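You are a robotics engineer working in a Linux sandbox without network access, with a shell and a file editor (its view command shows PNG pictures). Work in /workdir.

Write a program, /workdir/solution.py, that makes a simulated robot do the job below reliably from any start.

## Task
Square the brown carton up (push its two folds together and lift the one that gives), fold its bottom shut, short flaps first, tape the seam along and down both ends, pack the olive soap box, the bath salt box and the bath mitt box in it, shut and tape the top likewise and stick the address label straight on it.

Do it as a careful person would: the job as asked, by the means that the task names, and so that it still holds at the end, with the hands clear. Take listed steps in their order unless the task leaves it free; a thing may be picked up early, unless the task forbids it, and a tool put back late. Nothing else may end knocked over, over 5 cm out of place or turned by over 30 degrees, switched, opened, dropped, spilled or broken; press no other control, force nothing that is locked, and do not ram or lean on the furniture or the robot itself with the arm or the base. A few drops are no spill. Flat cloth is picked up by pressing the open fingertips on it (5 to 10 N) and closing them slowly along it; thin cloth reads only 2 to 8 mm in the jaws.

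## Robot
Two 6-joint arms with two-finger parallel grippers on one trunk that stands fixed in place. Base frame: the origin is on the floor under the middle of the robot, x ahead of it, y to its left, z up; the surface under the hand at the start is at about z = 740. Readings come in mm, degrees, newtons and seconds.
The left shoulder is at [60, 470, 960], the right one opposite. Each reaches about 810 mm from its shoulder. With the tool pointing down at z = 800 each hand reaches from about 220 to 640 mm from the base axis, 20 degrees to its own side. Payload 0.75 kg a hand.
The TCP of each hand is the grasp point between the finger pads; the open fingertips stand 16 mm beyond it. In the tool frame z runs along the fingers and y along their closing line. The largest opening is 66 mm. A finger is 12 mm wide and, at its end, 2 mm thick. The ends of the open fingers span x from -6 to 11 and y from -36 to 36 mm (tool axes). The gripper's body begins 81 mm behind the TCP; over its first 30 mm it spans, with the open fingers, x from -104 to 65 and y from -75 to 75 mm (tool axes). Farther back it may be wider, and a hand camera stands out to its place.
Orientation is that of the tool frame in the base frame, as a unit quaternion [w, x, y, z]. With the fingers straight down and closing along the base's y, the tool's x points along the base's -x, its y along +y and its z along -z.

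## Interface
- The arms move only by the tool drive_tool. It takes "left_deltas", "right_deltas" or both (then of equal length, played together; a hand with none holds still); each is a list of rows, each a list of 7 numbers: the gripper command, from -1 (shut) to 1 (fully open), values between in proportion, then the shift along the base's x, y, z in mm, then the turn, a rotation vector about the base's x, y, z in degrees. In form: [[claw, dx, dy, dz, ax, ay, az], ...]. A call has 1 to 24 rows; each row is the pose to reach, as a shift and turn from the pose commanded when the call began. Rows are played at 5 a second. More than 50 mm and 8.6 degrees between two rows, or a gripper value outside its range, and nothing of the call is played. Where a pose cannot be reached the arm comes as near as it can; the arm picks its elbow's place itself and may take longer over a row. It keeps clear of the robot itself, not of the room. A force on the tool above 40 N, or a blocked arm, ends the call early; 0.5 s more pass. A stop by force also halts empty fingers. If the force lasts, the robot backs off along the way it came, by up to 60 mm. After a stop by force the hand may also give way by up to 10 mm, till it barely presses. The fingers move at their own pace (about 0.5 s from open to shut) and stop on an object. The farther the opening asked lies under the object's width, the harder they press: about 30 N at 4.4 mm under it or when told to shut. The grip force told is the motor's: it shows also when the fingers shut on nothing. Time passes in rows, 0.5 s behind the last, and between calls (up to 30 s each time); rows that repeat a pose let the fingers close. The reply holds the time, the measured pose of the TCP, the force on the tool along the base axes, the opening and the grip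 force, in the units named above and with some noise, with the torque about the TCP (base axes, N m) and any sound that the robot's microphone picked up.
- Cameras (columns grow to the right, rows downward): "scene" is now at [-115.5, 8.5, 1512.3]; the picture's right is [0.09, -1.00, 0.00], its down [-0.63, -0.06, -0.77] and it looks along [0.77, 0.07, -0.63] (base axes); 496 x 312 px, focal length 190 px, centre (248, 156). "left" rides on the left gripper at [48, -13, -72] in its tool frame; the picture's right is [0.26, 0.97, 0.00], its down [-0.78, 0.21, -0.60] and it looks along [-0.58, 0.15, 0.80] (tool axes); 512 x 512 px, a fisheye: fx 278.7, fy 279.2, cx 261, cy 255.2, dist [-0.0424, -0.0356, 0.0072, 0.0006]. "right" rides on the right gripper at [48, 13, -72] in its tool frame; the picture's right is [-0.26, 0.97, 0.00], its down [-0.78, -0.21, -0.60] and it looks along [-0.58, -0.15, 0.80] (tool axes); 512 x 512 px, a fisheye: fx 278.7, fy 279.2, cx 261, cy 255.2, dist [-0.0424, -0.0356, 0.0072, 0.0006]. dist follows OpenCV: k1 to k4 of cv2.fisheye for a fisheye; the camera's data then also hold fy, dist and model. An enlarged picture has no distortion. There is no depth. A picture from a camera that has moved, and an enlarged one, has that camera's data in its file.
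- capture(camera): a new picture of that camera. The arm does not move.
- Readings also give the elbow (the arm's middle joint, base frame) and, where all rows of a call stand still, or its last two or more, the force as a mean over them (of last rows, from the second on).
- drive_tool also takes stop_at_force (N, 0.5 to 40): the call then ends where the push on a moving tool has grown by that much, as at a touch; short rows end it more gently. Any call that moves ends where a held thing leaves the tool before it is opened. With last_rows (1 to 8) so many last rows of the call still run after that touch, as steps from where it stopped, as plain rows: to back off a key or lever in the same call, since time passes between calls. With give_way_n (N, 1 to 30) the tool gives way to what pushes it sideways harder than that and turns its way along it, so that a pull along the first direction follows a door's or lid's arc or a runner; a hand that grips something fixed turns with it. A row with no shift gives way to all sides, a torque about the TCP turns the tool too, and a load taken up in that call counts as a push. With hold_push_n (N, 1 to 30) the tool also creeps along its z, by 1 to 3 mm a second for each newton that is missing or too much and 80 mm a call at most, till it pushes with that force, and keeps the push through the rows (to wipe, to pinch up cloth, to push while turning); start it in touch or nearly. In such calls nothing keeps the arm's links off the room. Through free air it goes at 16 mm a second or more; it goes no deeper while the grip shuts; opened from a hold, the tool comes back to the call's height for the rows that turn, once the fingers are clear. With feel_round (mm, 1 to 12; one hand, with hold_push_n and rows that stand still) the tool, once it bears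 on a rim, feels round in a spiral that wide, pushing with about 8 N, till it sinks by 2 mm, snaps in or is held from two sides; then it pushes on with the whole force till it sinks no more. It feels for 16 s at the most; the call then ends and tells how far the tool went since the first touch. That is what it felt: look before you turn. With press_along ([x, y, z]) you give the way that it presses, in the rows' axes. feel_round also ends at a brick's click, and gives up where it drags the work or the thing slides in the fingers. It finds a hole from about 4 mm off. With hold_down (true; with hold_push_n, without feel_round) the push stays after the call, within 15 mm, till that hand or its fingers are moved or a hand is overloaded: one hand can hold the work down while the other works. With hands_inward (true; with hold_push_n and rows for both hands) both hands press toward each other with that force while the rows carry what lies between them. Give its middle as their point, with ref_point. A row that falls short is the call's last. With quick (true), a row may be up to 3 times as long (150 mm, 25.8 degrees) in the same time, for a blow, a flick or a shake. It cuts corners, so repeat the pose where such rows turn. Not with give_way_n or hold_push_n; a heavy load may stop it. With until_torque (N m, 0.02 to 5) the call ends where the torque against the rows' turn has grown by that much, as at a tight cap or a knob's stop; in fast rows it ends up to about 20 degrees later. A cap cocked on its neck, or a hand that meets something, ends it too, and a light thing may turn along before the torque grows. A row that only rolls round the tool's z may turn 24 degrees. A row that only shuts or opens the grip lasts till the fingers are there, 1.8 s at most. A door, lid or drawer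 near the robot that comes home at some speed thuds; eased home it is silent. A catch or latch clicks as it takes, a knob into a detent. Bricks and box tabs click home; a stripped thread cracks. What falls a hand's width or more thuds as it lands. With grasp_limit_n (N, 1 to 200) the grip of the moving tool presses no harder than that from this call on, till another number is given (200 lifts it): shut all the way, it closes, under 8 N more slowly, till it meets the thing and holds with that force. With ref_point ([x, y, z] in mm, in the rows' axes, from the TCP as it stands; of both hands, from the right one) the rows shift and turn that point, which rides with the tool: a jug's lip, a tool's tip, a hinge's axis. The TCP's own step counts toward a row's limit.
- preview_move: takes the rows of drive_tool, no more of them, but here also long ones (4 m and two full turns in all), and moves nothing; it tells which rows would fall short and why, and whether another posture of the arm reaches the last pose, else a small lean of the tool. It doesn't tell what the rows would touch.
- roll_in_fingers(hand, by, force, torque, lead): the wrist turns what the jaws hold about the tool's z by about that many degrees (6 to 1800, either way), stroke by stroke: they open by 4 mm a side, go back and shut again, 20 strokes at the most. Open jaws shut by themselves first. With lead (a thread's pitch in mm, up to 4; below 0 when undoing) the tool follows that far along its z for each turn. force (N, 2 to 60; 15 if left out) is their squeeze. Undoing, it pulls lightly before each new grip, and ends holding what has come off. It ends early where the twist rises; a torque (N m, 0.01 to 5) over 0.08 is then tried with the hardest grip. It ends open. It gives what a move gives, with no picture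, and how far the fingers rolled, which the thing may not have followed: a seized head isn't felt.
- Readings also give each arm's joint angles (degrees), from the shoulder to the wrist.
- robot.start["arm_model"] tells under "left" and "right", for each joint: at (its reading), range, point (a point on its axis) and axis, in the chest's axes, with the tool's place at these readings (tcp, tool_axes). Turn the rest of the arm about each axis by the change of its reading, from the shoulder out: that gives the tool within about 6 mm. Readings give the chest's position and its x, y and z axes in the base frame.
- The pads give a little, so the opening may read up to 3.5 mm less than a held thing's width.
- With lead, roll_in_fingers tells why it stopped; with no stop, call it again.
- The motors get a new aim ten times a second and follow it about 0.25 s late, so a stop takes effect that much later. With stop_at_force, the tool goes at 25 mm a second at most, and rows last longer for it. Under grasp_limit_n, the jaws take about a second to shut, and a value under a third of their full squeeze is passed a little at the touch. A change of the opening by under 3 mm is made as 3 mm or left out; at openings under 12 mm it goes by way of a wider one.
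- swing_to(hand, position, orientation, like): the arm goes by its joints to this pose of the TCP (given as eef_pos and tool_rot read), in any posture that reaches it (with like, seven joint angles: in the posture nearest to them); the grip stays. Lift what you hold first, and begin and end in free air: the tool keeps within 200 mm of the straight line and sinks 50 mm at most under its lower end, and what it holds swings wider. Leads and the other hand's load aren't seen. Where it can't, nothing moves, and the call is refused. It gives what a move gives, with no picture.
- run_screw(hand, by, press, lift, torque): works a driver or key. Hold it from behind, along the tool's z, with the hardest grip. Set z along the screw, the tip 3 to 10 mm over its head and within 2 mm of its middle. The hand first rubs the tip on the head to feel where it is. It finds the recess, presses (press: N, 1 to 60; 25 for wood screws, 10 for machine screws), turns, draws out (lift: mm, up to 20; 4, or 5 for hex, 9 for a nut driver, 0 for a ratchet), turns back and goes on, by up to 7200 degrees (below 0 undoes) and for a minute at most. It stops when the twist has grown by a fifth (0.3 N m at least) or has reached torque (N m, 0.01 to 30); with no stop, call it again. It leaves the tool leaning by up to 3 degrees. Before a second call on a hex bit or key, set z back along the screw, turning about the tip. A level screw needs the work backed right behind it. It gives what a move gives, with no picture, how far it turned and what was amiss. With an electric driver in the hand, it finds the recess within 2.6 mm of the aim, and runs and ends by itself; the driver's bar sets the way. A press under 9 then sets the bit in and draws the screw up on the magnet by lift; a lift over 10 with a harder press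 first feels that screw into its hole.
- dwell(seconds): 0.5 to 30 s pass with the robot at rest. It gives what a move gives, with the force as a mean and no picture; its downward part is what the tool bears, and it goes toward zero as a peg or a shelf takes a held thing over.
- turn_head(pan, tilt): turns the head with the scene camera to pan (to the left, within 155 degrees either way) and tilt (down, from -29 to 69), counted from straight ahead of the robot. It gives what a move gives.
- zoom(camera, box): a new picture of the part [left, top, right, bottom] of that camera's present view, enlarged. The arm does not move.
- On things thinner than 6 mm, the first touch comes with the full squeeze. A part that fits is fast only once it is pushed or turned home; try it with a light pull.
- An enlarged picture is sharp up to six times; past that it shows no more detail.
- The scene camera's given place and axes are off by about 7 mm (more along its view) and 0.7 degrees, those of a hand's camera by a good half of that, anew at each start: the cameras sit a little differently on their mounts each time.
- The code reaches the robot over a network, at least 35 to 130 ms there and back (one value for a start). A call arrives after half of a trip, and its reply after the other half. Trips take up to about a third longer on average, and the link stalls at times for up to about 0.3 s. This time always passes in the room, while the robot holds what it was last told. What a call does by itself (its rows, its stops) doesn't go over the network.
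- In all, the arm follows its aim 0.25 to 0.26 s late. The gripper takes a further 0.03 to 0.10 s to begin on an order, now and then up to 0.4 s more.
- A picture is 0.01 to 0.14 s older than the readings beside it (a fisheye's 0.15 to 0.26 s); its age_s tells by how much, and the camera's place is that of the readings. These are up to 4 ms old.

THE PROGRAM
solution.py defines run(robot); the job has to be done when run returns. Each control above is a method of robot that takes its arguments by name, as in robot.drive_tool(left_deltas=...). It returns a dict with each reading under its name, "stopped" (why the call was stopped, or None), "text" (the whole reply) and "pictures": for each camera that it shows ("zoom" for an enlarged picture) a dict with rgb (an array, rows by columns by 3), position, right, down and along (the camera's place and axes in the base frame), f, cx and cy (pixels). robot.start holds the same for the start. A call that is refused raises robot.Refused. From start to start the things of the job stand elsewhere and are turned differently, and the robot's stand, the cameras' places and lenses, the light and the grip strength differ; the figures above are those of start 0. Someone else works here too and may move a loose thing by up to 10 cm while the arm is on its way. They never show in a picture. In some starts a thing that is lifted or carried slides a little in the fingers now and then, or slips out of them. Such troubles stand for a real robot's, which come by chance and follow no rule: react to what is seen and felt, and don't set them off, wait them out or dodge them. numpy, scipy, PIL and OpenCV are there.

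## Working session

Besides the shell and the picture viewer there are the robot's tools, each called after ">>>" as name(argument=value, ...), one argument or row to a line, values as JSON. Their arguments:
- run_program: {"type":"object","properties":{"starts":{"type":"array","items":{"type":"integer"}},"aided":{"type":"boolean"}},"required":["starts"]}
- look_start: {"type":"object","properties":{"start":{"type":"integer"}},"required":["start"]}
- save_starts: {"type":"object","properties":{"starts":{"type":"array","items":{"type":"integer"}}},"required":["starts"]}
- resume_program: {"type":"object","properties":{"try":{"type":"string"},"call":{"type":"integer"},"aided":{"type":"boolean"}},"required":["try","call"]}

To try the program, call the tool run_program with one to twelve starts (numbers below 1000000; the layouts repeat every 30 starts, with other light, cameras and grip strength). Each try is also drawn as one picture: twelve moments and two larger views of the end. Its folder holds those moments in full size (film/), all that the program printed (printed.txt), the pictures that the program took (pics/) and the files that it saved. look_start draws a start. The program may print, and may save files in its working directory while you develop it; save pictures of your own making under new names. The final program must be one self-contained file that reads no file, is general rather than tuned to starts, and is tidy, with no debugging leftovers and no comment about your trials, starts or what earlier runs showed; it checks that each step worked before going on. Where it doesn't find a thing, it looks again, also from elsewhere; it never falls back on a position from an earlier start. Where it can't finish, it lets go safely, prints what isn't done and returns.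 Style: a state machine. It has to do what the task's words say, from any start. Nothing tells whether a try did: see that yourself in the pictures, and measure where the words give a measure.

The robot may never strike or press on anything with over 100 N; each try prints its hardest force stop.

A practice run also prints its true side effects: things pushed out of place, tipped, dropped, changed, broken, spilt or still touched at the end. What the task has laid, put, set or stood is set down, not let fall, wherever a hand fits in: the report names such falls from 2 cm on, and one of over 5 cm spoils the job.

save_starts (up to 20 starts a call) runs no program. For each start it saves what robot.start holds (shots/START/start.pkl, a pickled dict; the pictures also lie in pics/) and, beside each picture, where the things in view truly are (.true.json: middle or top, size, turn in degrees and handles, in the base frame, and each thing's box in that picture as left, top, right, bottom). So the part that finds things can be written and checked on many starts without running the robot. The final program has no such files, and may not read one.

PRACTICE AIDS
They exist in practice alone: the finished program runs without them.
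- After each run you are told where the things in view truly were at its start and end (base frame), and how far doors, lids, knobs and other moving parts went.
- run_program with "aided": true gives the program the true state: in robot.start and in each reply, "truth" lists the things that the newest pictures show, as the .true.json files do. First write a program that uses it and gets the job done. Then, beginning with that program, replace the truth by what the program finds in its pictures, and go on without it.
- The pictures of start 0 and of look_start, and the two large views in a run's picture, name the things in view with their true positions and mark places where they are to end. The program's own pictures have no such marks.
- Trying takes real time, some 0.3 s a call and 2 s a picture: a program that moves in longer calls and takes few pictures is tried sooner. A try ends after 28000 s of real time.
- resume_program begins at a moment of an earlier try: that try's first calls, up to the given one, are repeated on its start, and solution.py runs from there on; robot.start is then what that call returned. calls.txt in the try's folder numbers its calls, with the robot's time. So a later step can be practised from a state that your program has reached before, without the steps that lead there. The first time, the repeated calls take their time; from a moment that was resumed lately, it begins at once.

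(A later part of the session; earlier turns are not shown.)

```bash
cd /workdir; ls; wc -l src/*.py dev.py
```

```text
__pycache__
dev.py
lib.py
lib2.py
pics
runs
shots
solution.py
src
start0
tools
v
  405 src/a_base.py
  190 src/b_model.py
  691 src/c_job.py
  138 dev.py
 1424 total
```

```bash
cd /workdir; cat src/a_base.py src/b_model.py
```

```text
"""Squares a flat carton, tapes its bottom, packs three boxes, tapes its top and labels it.

Millimetres, degrees and newtons throughout, in the robot's base frame.
"""
import itertools
import math
import re
from dataclasses import dataclass, field, replace

import cv2
import numpy as np
from scipy.optimize import least_squares
from scipy.spatial.transform import Rotation

# ---------------------------------------------------------------- geometry

EX, EY, EZ = np.eye(3)
LEFT, RIGHT = "left", "right"


class Trouble(Exception):
    """A step cannot be done as things stand."""


def vec(*values):
    return np.array(values, float)


def norm(v):
    return float(np.linalg.norm(v))


def unit(v):
    return np.asarray(v, float) / norm(v)


def sin(angle):
    return math.sin(math.radians(angle))


def cos(angle):
    return math.cos(math.radians(angle))


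def heading(angle):
    return vec(cos(angle), sin(angle), 0)


def bearing(v):
    return math.degrees(math.atan2(v[1], v[0]))


def wrap(angle, period=360.0):
    return (angle + period / 2) % period - period / 2


def turn_by(rotvec):
    return Rotation.from_rotvec(rotvec, degrees=True).as_matrix()


def turn(axis, angle):
    return turn_by(unit(axis) * angle)


def turn_between(start, end):
    return Rotation.from_matrix(end @ start.T).as_rotvec(degrees=True)


def tool(azimuth, tilt, roll=0.0):
    """Fingers down, their tips swung out by tilt toward azimuth, rolled about themselves."""
    return turn(EZ, azimuth) @ turn(EY, 180 - tilt) @ turn(EZ, roll)


def tool_along(fingers, closing):
    z = unit(fingers)
    y = unit(closing - z * (z @ closing))
    return np.column_stack([np.cross(y, z), y, z])


def tool_leaning(direction, lean, sideways=0.0, closing=None):
    """Fingers down, their tips swung by lean along direction and by sideways to the left of it."""
    left = np.cross(EZ, direction)
    fingers = (sin(lean) * direction - cos(lean) * EZ) * cos(sideways) + sin(sideways) * left
    return tool_along(fingers, direction * cos(lean) + EZ * sin(lean) if closing is None else closing)


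def rolled(rot, angle):
    return rot @ turn(EZ, angle)


def wrench(force, lever=(0, 0, 0)):
    return np.concatenate([force, np.cross(lever, force)])


# ---------------------------------------------------------------- arms

TABLE = 740.0
TIP = 16.0
OPENING = 66.0
SHUT, OPEN = -1.0, 1.0
UPPER_ARM, FOREARM, HAND, ELBOW_OFFSET = 305.9, 300.0, 199.7, 11.31
JOINT_LOW, JOINT_HIGH = vec(-175, -102, 14, -172, -103, -172), vec(175, 69, 176, 172, 124, 172)
JOINT_STIFFNESS = vec(55, 265, 227, 25, 110, 10) * math.radians(1) * 1000
JOINT_STEP = vec(7, 7, 10, 14, 10, 16)
EASY_BEND, LEAST_BEND = 54.0, 36.0
MAX_ROWS = 24
NO_LOAD = np.zeros(6)
TRUNK_EDGE_X, TRUNK_EDGE_Z = 167.0, 825.0
HAND_BALLS = np.array([(0, 40, -72, 55), (0, -40, -72, 55), (-91, 0, -108, 39), (0, 0, -152, 58), (0, 0, -195, 44)])


def hand_balls(aim):
    return aim.pos + HAND_BALLS[:, :3] @ aim.rot.T


def trunk_gap(aim):
    beyond = np.maximum(hand_balls(aim)[:, [0, 2]] - (TRUNK_EDGE_X, TRUNK_EDGE_Z), 0)
    return np.min(np.hypot(*beyond.T) - HAND_BALLS[:, 3])


def hand_gap(one, other):
    distances = np.linalg.norm(hand_balls(one)[:, None] - hand_balls(other), axis=2)
    return np.min(distances - HAND_BALLS[:, 3:] - HAND_BALLS[:, 3])


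def jaws(width):
    return float(np.clip(2 * width / OPENING - 1, SHUT, OPEN))


@dataclass
class Aim:
    """A waypoint: TCP pose, grip and the wrench that the hand exerts. None keeps the last value."""
    pos: np.ndarray = None
    rot: np.ndarray = None
    grip: float = None
    load: np.ndarray = None

    def after(self, last):
        pairs = zip(vars(self).values(), vars(last).values())
        return Aim(*(old if new is None else new for new, old in pairs))

    def toward(self, other, share):
        return Aim(self.pos + share * (other.pos - self.pos),
                   turn_by(share * turn_between(self.rot, other.rot)) @ self.rot,
                   other.grip, self.load + share * (other.load - self.load))


def tip_at(point, rot, force=(0, 0, 0), grip=None):
    """Aim that puts the fingertips at point, where they exert force."""
    lever = TIP * rot[:, 2]
    return Aim(point - lever, rot, grip, wrench(np.asarray(force, float), lever))


class Arm:
    """Kinematics of one arm, and the commands that make up for its sag, friction and softness."""

    def __init__(self, side):
        self.side = side
        self.sign = 1 if side == RIGHT else -1
        self.shoulder = vec(60, -470 * self.sign, 960)
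        self.pos = self.rot = self.joints = self.width = None
        self.aim = self.planned = self.commanded = self.sent = None
        self.drag, self.trim = np.zeros(6), np.zeros(6)

    def read(self, reply):
        w, x, y, z = reply[self.side + "_tool_rot"]
        self.pos = np.array(reply[self.side + "_eef_pos"], float)
        self.rot = Rotation.from_quat([x, y, z, w]).as_matrix()
        self.joints = np.delete(np.array(reply[self.side + "_joint angles"], float), 2)
        self.width = reply[self.side + "_width"]

    def adopt_reading(self, grip):
        self.aim = Aim(self.pos, self.rot, grip, NO_LOAD)
        self.planned = self.commanded = self.joints
        self.sent = (self.pos, self.rot)

    @property
    def tip(self):
        return self.pos + TIP * self.rot[:, 2]

    @property
    def lag(self):
        return self.aim.pos - self.pos

    def chain(self, q):
        """TCP position and rotation, and each joint's axis and a point on it."""
        base = turn(EZ, self.sign * q[0])
        out, across = base[:, 0], base[:, 1]
        rise, pitch = 90 - ELBOW_OFFSET - q[1], 90 - q[1] - q[2]
        elbow = self.shoulder + UPPER_ARM * (out * cos(rise) + EZ * sin(rise))
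        forearm = base @ turn(EY, -pitch) @ turn(EX, self.sign * q[3])
        wrist = elbow + FOREARM * forearm[:, 0]
        rot = forearm @ turn(EY, q[4] + 90) @ turn(EZ, self.sign * q[5])
        axes = np.array([self.sign * EZ, across, across, self.sign * forearm[:, 0], forearm[:, 1],
                         self.sign * rot[:, 2]])
        points = np.array([self.shoulder, self.shoulder, elbow, wrist, wrist, wrist])
        return wrist + HAND * rot[:, 2], rot, axes, points

    def solve(self, pos, rot, near=None, flex_sign=1):
        """Joint angles for a pose, or None; the wrist is bent as it is in near, or else by flex_sign."""
        reach = pos - HAND * rot[:, 2] - self.shoulder
        span = norm(reach)
        if not 60 < span < UPPER_ARM + FOREARM - 1:
            return None
        lift = math.acos((UPPER_ARM ** 2 + span ** 2 - FOREARM ** 2) / (2 * UPPER_ARM * span))
        bend = math.acos((UPPER_ARM ** 2 + FOREARM ** 2 - span ** 2) / (2 * UPPER_ARM * FOREARM))
        rise = math.degrees(math.asin(reach[2] / span) + lift)
        pitch = rise - 180 + math.degrees(bend)
        local = (turn(EZ, bearing(reach)) @ turn(EY, -pitch)).T @ rot
        options = []
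        for side in (flex_sign, -flex_sign):
            flex = side * math.degrees(math.acos(np.clip(local[0, 2], -1, 1)))
            twist = math.degrees(math.atan2(side * local[1, 2], -side * local[2, 2]))
            roll = bearing(((turn(EX, twist) @ turn(EY, flex + 90)).T @ local)[:, 0])
            options.append(vec(self.sign * bearing(reach), 90 - ELBOW_OFFSET - rise,
                               rise + ELBOW_OFFSET - pitch, self.sign * twist, flex, self.sign * roll))
        q = options[0] if near is None else min(options, key=lambda o: abs(wrap(o[3] - near[3])))
        return q if np.all((JOINT_LOW < q) & (q < JOINT_HIGH)) else None

    def least_bend(self, aims, flex_sign=1):
        """How far the elbow stays bent along aims; 0 if they cannot be followed."""
        last, near, least = self.aim, None, 180.0
        for aim in aims:
            last = aim.after(last)
            q = self.solve(last.pos, last.rot, near, flex_sign)
            if q is None or abs(q[4]) < 8 or trunk_gap(last) < 8 or (near is not None and np.abs(q - near).max() > 120):
                return 0.0
            near, least = q, min(least, q[2])
        return least

    def yielding(self, q, load):
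        """How far the joints give under a load."""
        pos, _, axes, points = self.chain(q)
        return (np.cross(axes, pos - points) @ load[:3] + axes @ load[3:]) / JOINT_STIFFNESS

    def sag_and_friction(self, q):
        _, rot, axes, _ = self.chain(q)
        z, x = axes @ np.cross(EZ, rot[:, 2]), axes @ np.cross(EZ, rot[:, 0])
        upper, fore = sin(q[1] + ELBOW_OFFSET), sin(q[1] + q[2])
        sag = vec(0, 0.948 * upper + 0.78 * fore + 0.132 * z[2] - 0.168, 0.228 * fore + 0.138 * z[2] + 0.168,
                  0.468 * z[3] - 0.048 * x[3] - 0.03, 0.14 * z[4] - 0.077 * x[4] - 0.017, -0.17 * x[5] - 0.02)
        friction = vec(0.13, 0.216 + 0.519 * abs(sag[1]), 0.42, 0.15 + 0.19 * abs(sag[3]), 0.23, 0.14)
        return sag, 0.9 * friction

    def advance(self, aim, q=None):
        """Take aim as the next one, and return the joint angles to command for it."""
        q = self.solve(aim.pos, aim.rot, self.planned) if q is None else q
        if q is None:
            raise Trouble(f"the {self.side} arm cannot reach {np.round(aim.pos)}")
        loaded = q + self.yielding(q, aim.load)
        travel = loaded - self.planned - self.yielding(self.planned, self.aim.load)
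        self.drag = np.clip(self.drag + travel / 0.08, -1, 1)
        self.aim, self.planned = aim, q
        sag, friction = self.sag_and_friction(q)
        return loaded - sag + friction * self.drag + self.trim

    def deltas(self, rows):
        """Rows of joint angles and grip, in the form that drive_tool takes."""
        (pos, rot), poses = self.sent, [self.chain(row[:6])[:2] for row in rows]
        self.commanded, self.sent = rows[-1][:6], poses[-1]
        return [[float(row[6]), *(p - pos).tolist(), *turn_between(rot, r).tolist()] for row, (p, r) in zip(rows, poses)]

    def correct(self):
        """Learn from where the joints have come to rest."""
        q = self.solve(self.pos, self.rot, self.planned)
        error = self.planned - (self.joints if q is None else q)
        for j in np.flatnonzero(np.abs(error) > 0.05):
            if error[j] * self.drag[j] > 0 and abs(self.drag[j]) > 0.5:
                self.trim[j] += np.clip(error[j], -1.5, 1.5)
            else:
                self.drag[j] = 0.8 * np.sign(error[j])


def sample(track, time):
    index = min(max(math.ceil(time - 1e-9), 1), len(track) - 1)
    share = np.clip(index - time, 0, 1)
    return np.append(track[index, :6] + share * (track[index - 1, :6] - track[index, :6]), track[index, 6])


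def eased(tracks, start, end, care):
    """Times along the tracks for one call. A straight elbow that starts abruptly reads as a blow."""
    times = [start, start]
    while times[-1] < end and len(times) < MAX_ROWS + 2:
        rate = 1 / care
        for track in tracks:
            before, here, ahead = (sample(track, t)[:6] for t in (times[-2], times[-1], times[-1] + 1))
            step = np.abs(ahead - here) + 1e-9
            speed = max((here[2] - before[2]) * np.sign(ahead[2] - here[2]), 0)
            top_speed = np.interp(here[2], (45, 60, 75, 100), (1.2, 2.4, 4.5, 10)) / care
            rate = min(rate, min(speed + top_speed / 2, top_speed) / step[2], np.min(JOINT_STEP / step))
        times.append(min(times[-1] + rate, end))
    return times[2:]


class Rig:
    """Both arms of the robot."""

    def __init__(self, robot):
        self.robot = robot
        self.left, self.right = Arm(LEFT), Arm(RIGHT)
        self.rips = 0
        self.read(robot.start)
        for arm in self.arms:
            arm.adopt_reading(jaws(arm.width))

    @property
    def arms(self):
        return self.left, self.right

    def read(self, reply):
        for arm in self.arms:
            arm.read(reply)
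        self.rips += len(re.findall(r"\brip\b", reply["text"]))
        return reply

    def wait(self, seconds):
        parts = math.ceil(seconds / 30)
        for _ in range(parts):
            self.read(self.robot.dwell(seconds=seconds / parts))

    def swing(self, arm, aim, flex_sign=1):
        """Through free air, by the joints."""
        aim = replace(aim.after(arm.aim), grip=arm.aim.grip)
        q = arm.solve(aim.pos, aim.rot, flex_sign=flex_sign)
        if q is None:
            raise Trouble(f"the {arm.side} arm cannot reach {np.round(aim.pos)}")
        arm.trim = np.zeros(6)
        arm.commanded = arm.advance(aim, q)
        arm.sent = pos, rot = arm.chain(arm.commanded)[:2]
        x, y, z, w = Rotation.from_matrix(rot).as_quat().tolist()
        reply = self.read(self.robot.swing_to(hand=arm.side, position=pos.tolist(), orientation=[w, x, y, z],
                                              like=np.insert(q, 2, 0).tolist()))
        if reply["stopped"]:
            self.give_up(reply["stopped"])

    def move(self, routes, step=28.0, swivel=6.0, pause=0, **options):
        """Drive the arms along their waypoints together, in rows of at most step and swivel."""
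        routes = {arm: route if isinstance(route, list) else [route] for arm, route in routes.items()}
        rows = {arm: [] for arm in routes}
        for i in range(max(map(len, routes.values()))):
            legs = {arm: (arm.aim, route[min(i, len(route) - 1)].after(arm.aim)) for arm, route in routes.items()}
            count = max(max(norm(b.pos - a.pos) / step, norm(turn_between(a.rot, b.rot)) / swivel,
                            norm(b.load[:3] - a.load[:3]) / 4, 1) for a, b in legs.values())
            count = math.ceil(count - 1e-6)
            for arm, (a, b) in legs.items():
                for j in range(count):
                    rows[arm].append(np.append(arm.advance(a.toward(b, (j + 1) / count)), b.grip))
        self.play({arm: poses + poses[-1:] * pause for arm, poses in rows.items()}, options)

    def play(self, rows, options, care=1):
        """Send rows of joint angles and grip. After a stop by force, go on more gently, twice at most."""
        tracks = {arm: np.array([np.append(arm.commanded, track[0][6]), *track]) for arm, track in rows.items()}
        end, now = len(next(iter(rows.values()))), 0.0
        while now < end:
            times = eased(tracks.values(), now, end, care)
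            deltas = {arm.side + "_deltas": arm.deltas([sample(track, t) for t in times]) for arm, track in tracks.items()}
            reply = self.read(self.robot.drive_tool(**deltas, **options))
            forced = re.search(r"row (\d+).*the force on the tool passed", reply["stopped"] or "")
            if forced and care < 4:
                return self.play(self.remainder(tracks, max(int(times[int(forced[1]) - 1]) - 2, 0)), options, 2 * care)
            if reply["stopped"] or "out of reach" in reply["text"]:
                self.give_up(reply["stopped"] or "out of reach")
            now = times[-1]

    def remainder(self, tracks, first):
        """Rows that lead both arms from where they were stopped back onto their tracks."""
        count, rows = len(next(iter(tracks.values()))) - first, {}
        for arm in self.arms:
            rest = tracks[arm][first:] if arm in tracks else np.tile(np.append(arm.commanded, arm.aim.grip), (count, 1))
            rows[arm] = [*np.linspace(np.append(arm.joints, rest[0, 6]), rest[0], 4)[1:-1], *rest]
            arm.commanded, arm.sent = arm.joints, (arm.pos, arm.rot)
        return rows

    def give_up(self, reason):
        for arm in self.arms:
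            arm.adopt_reading(arm.aim.grip)
        raise Trouble(f"a move was stopped ({reason})")

    def go(self, arm, *route, **options):
        self.move({arm: list(route)}, **options)

    def shift(self, arm, offset, **options):
        self.go(arm, Aim(arm.aim.pos + offset), **options)

    def grip(self, arm, grip, **options):
        self.go(arm, Aim(grip=grip), pause=4, **options)

    def settle(self, *arms, tolerance=1.0):
        for _ in range(4):
            astray = [arm for arm in arms if norm(arm.lag) > tolerance]
            if not astray:
                return
            if any(norm(arm.lag) > 14 for arm in astray):
                self.give_up("something is in the way")
            for arm in astray:
                arm.correct()
            self.move({arm: Aim() for arm in astray})

    def press(self, arm, force):
        """Push with the fingertips from where they are."""
        self.go(arm, tip_at(arm.pos + TIP * arm.aim.rot[:, 2], arm.aim.rot, force))

    def relax(self, *arms):
        self.move({arm: Aim(load=NO_LOAD) for arm in arms})


# ---------------------------------------------------------------- the things

LENGTH, WIDTH, HEIGHT, FLAP, CARD = 200.0, 140.0, 96.0, 70.0, 3.5
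FRONT, RIGHT_WALL, BACK, LEFT_WALL = range(4)
BOTTOM, TOP = -1, 1
BACK_BOTTOM = (BACK, BOTTOM)
WORK_HEADING = 150.0


@dataclass
class Carton:
    """Origin: middle of the front wall's inner face. Axes: along it, bottom to top, and inward."""
    origin: np.ndarray
    axes: np.ndarray
    shear: float = 2.0
    flaps: dict = field(default_factory=lambda: {(w, e): 0.0 for w in range(4) for e in (BOTTOM, TOP)})

    def point(self, u, v, w):
        return self.origin + self.axes @ vec(u, v, w)

    @property
    def middle(self):
        return self.point(WIDTH / 2 * cos(self.shear), 0, WIDTH / 2 * sin(self.shear))

    def wall_frame(self, wall):
        """Middle of a wall's inner face, the vector along it and its outward normal."""
        long, short = self.axes @ vec(LENGTH, 0, 0), self.axes @ vec(cos(self.shear), 0, sin(self.shear)) * WIDTH
        along, across = ((long, -short), (short, long), (-long, short), (-short, -long))[wall]
        return self.middle + across / 2, along, np.cross(self.axes[:, 1], unit(along))

    def flap_frame(self, flap):
        """Middle of a flap's hinge, the vector along it, the way to its free edge and its outward normal."""
        middle, along, normal = self.wall_frame(flap[0])
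        axial, angle = flap[1] * self.axes[:, 1], self.flaps[flap]
        return (middle + axial * (HEIGHT / 2 - flap[0] % 2 * CARD), along, axial * cos(angle) - normal * sin(angle),
                normal * cos(angle) + axial * sin(angle))

    def moved(self, spot, angle):
        """The same carton, slid to spot and turned by angle."""
        spin = turn(EZ, angle)
        return replace(self, origin=np.append(spot[:2], self.middle[2]) + spin @ (self.origin - self.middle), axes=spin @ self.axes)

    def standing(self, spot, direction, bottom_up):
        u, v = -heading(direction), -EZ if bottom_up else EZ
        moved = replace(self, origin=np.zeros(3), axes=np.column_stack([u, v, np.cross(u, v)]))
        height = HEIGHT / 2 + (FLAP if bottom_up else 2 * CARD)
        return replace(moved, origin=vec(spot[0], spot[1], TABLE + height) - moved.middle)


@dataclass(frozen=True)
class BoxKind:
    """Its length, thickness and height; its place along the carton; the hand's tilts that fit in there."""
    name: str
    size: tuple
    slot: float
    tilts: tuple


BOARD = (180, 220, 8)
BOXES = (BoxKind("olive soap box", (85, 36, 56), -2, ((3, 0), (6, 3), (8, 6))),
         BoxKind("bath salt box", (70, 42, 66), 48, ((3, 10), (5, 15), (8, 20))),
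         BoxKind("bath mitt box", (100, 30, 62), -50, ((3, -10), (3, -5), (3, 0), (8, 0))))


@dataclass
class Box:
    kind: BoxKind
    top: np.ndarray
    yaw: float

    @property
    def corners(self):
        signs = np.array([(i, j, k) for i in (-0.5, 0.5) for j in (-0.5, 0.5) for k in (-1, 0)])
        return self.top + signs * self.kind.size @ turn(EZ, self.yaw).T


LABEL_LENGTH, LABEL_WIDTH, LABEL_PINCH = 90.0, 60.0, 13.0


@dataclass
class Label:
    """Along points from the end that is pinched to the other one."""
    middle: np.ndarray
    along: np.ndarray

    def pinched(self, grasp):
        pitch, aside, roll = grasp
        rot = tool(bearing(self.along), 90 - pitch, roll)
        return tip_at(self.middle - (LABEL_LENGTH / 2 - LABEL_PINCH) * self.along, turn(rot[:, 1] * np.sign(rot[2, 1]), aside) @ rot)


GUN_WEIGHT, ROLLER_RADIUS, GUN_TILT = 5.0, 12.5, 30.0
ROLLER, GUN_MASS_CENTRE, GUN_GRASP = vec(137, -51, 0), vec(15, -5, 0), vec(-54, -18, -21)
GUN_NOSE, ROLL, ROLL_RADIUS = vec(144, -58, -29), vec(32, 8, 0), 52.5


@dataclass
class Gun:
    """Axes: from handle to nose, from roller to blade, and upward as it lies. Once held, also the tool's pose in these."""
    origin: np.ndarray
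    axes: np.ndarray
    hand_pos: np.ndarray = None
    hand_rot: np.ndarray = None

    def aim(self, roller, axes, force=(0, 0, 0), borne=1.0):
        """Aim that carries the gun with its roller at a point, where it exerts force."""
        lever = axes @ (ROLLER - self.hand_pos)
        load = wrench(borne * GUN_WEIGHT * EZ, axes @ (GUN_MASS_CENTRE - self.hand_pos)) + wrench(np.asarray(force, float), lever)
        return Aim(roller - lever, axes @ self.hand_rot, SHUT, load)

    def hanging(self, roller, run, lean, force=(0, 0, 0)):
        """The same with the nose down and the handle leaning ahead along run."""
        nose, up = -sin(lean) * run - cos(lean) * EZ, np.cross(EZ, run)
        return self.aim(roller, np.column_stack([nose, np.cross(up, nose), up]), force)

    def tipped(self, angle, height=0.0):
        """Aim with the gun tipped up on its nose, where it lies: so its weight does not twist it in the jaws."""
        axes = turn(EZ, -0.65 * angle) @ turn(self.axes @ heading(55), angle) @ self.axes
        nose = self.origin + self.axes @ GUN_NOSE + height * EZ
        return self.aim(nose + axes @ (ROLLER - GUN_NOSE), axes, (0, 0, 0 if height else -2))


def outline(middle, yaw, size):
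    """Points round a level rectangle."""
    steps = np.linspace(-0.5, 0.5, 15)
    edges = np.array([point for end in (-0.5, 0.5) for step in steps for point in ((end, step), (step, end))])
    return middle + (edges * size[:2]) @ turn(EZ, yaw)[:, :2].T


@dataclass
class Lane:
    """The free part of the table: x of its front and back, y of what bounds it on either side."""
    front: float
    back: float
    gun: Gun
    boxes: list

    @property
    def gun_side(self):
        return (self.gun.origin + self.gun.axes @ ROLL)[1] + ROLL_RADIUS

    @property
    def box_side(self):
        return min(box.corners[:, 1].min() for box in self.boxes)

    @property
    def board(self):
        """Points round the board that the boxes stand on."""
        return outline(np.mean([box.top for box in self.boxes], axis=0), self.boxes[0].yaw, BOARD)

    def flat_place(self):
        """Where the flat carton lies free, with room for a finger beside its right fold, and within reach."""
        gun = self.gun
        roll = gun.origin + (ROLL + ROLL_RADIUS * np.array([heading(a) for a in range(0, 360, 10)])) @ gun.axes.T
        handle = outline(gun.origin + gun.axes @ vec(-94, -18, 0), bearing(gun.axes[:, 0]), (118, 22))
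        things = np.vstack([self.board, roll, handle])

        def cost(place):
            x, y, yaw = place
            local = (things - (x, y, 0)) @ turn(EZ, yaw)
            beyond = np.abs(local[:, :2] - (WIDTH / 2, 0)) - ((LENGTH + WIDTH) / 2, HEIGHT / 2 + FLAP)
            finger = np.hypot(local[:, 0] - LENGTH / 2 - WIDTH - 18, local[:, 1] + 34).min()
            far = x + HEIGHT / 2 + FLAP + max(-100 * cos(yaw), 240 * cos(yaw))
            lacking = vec(14 - beyond.max(axis=1).min(), 42 - finger, far + 8 - self.back, self.front + 142 - x - 60 * cos(yaw))
            return np.sum(np.maximum(lacking, 0) ** 2) + ((x - 450) / 4) ** 2 + ((yaw + 90) / 1.5) ** 2 + ((y - 40) / 25) ** 2

        x, y, yaw = min(itertools.product(range(410, 491, 10), range(-60, 280, 6), (-98, -94, -90, -86, -82)), key=cost)
        return Carton(vec(x, y, TABLE + CARD), turn(EZ, yaw))

    def squaring_place(self):
        low, high = self.gun_side + 205, self.box_side - 215
        x = min(max(450, self.front + 142), self.back - 126)
        return vec(x, np.clip(0, low, high) if low < high else (low + high) / 2, TABLE + CARD)

    def standing_place(self, wish, leftmost):
        """A spot for the standing carton and the heading of its seam."""
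        x = max(360, self.front + 86)
        y = max(min(wish - (x - 360) / 2, leftmost), self.gun.origin[1] + 192)
        return vec(x, y, TABLE), WORK_HEADING + 0.06 * max(y, 0)

    def taping_place(self):
        return self.standing_place(-5, self.box_side - 200)

    def turning_place(self):
        spot, _ = self.taping_place()
        return np.maximum(spot, (385, -np.inf, 0)), 162.0

    def packing_place(self):
        return self.standing_place(25, self.board[:, 1].min() - 122)
```

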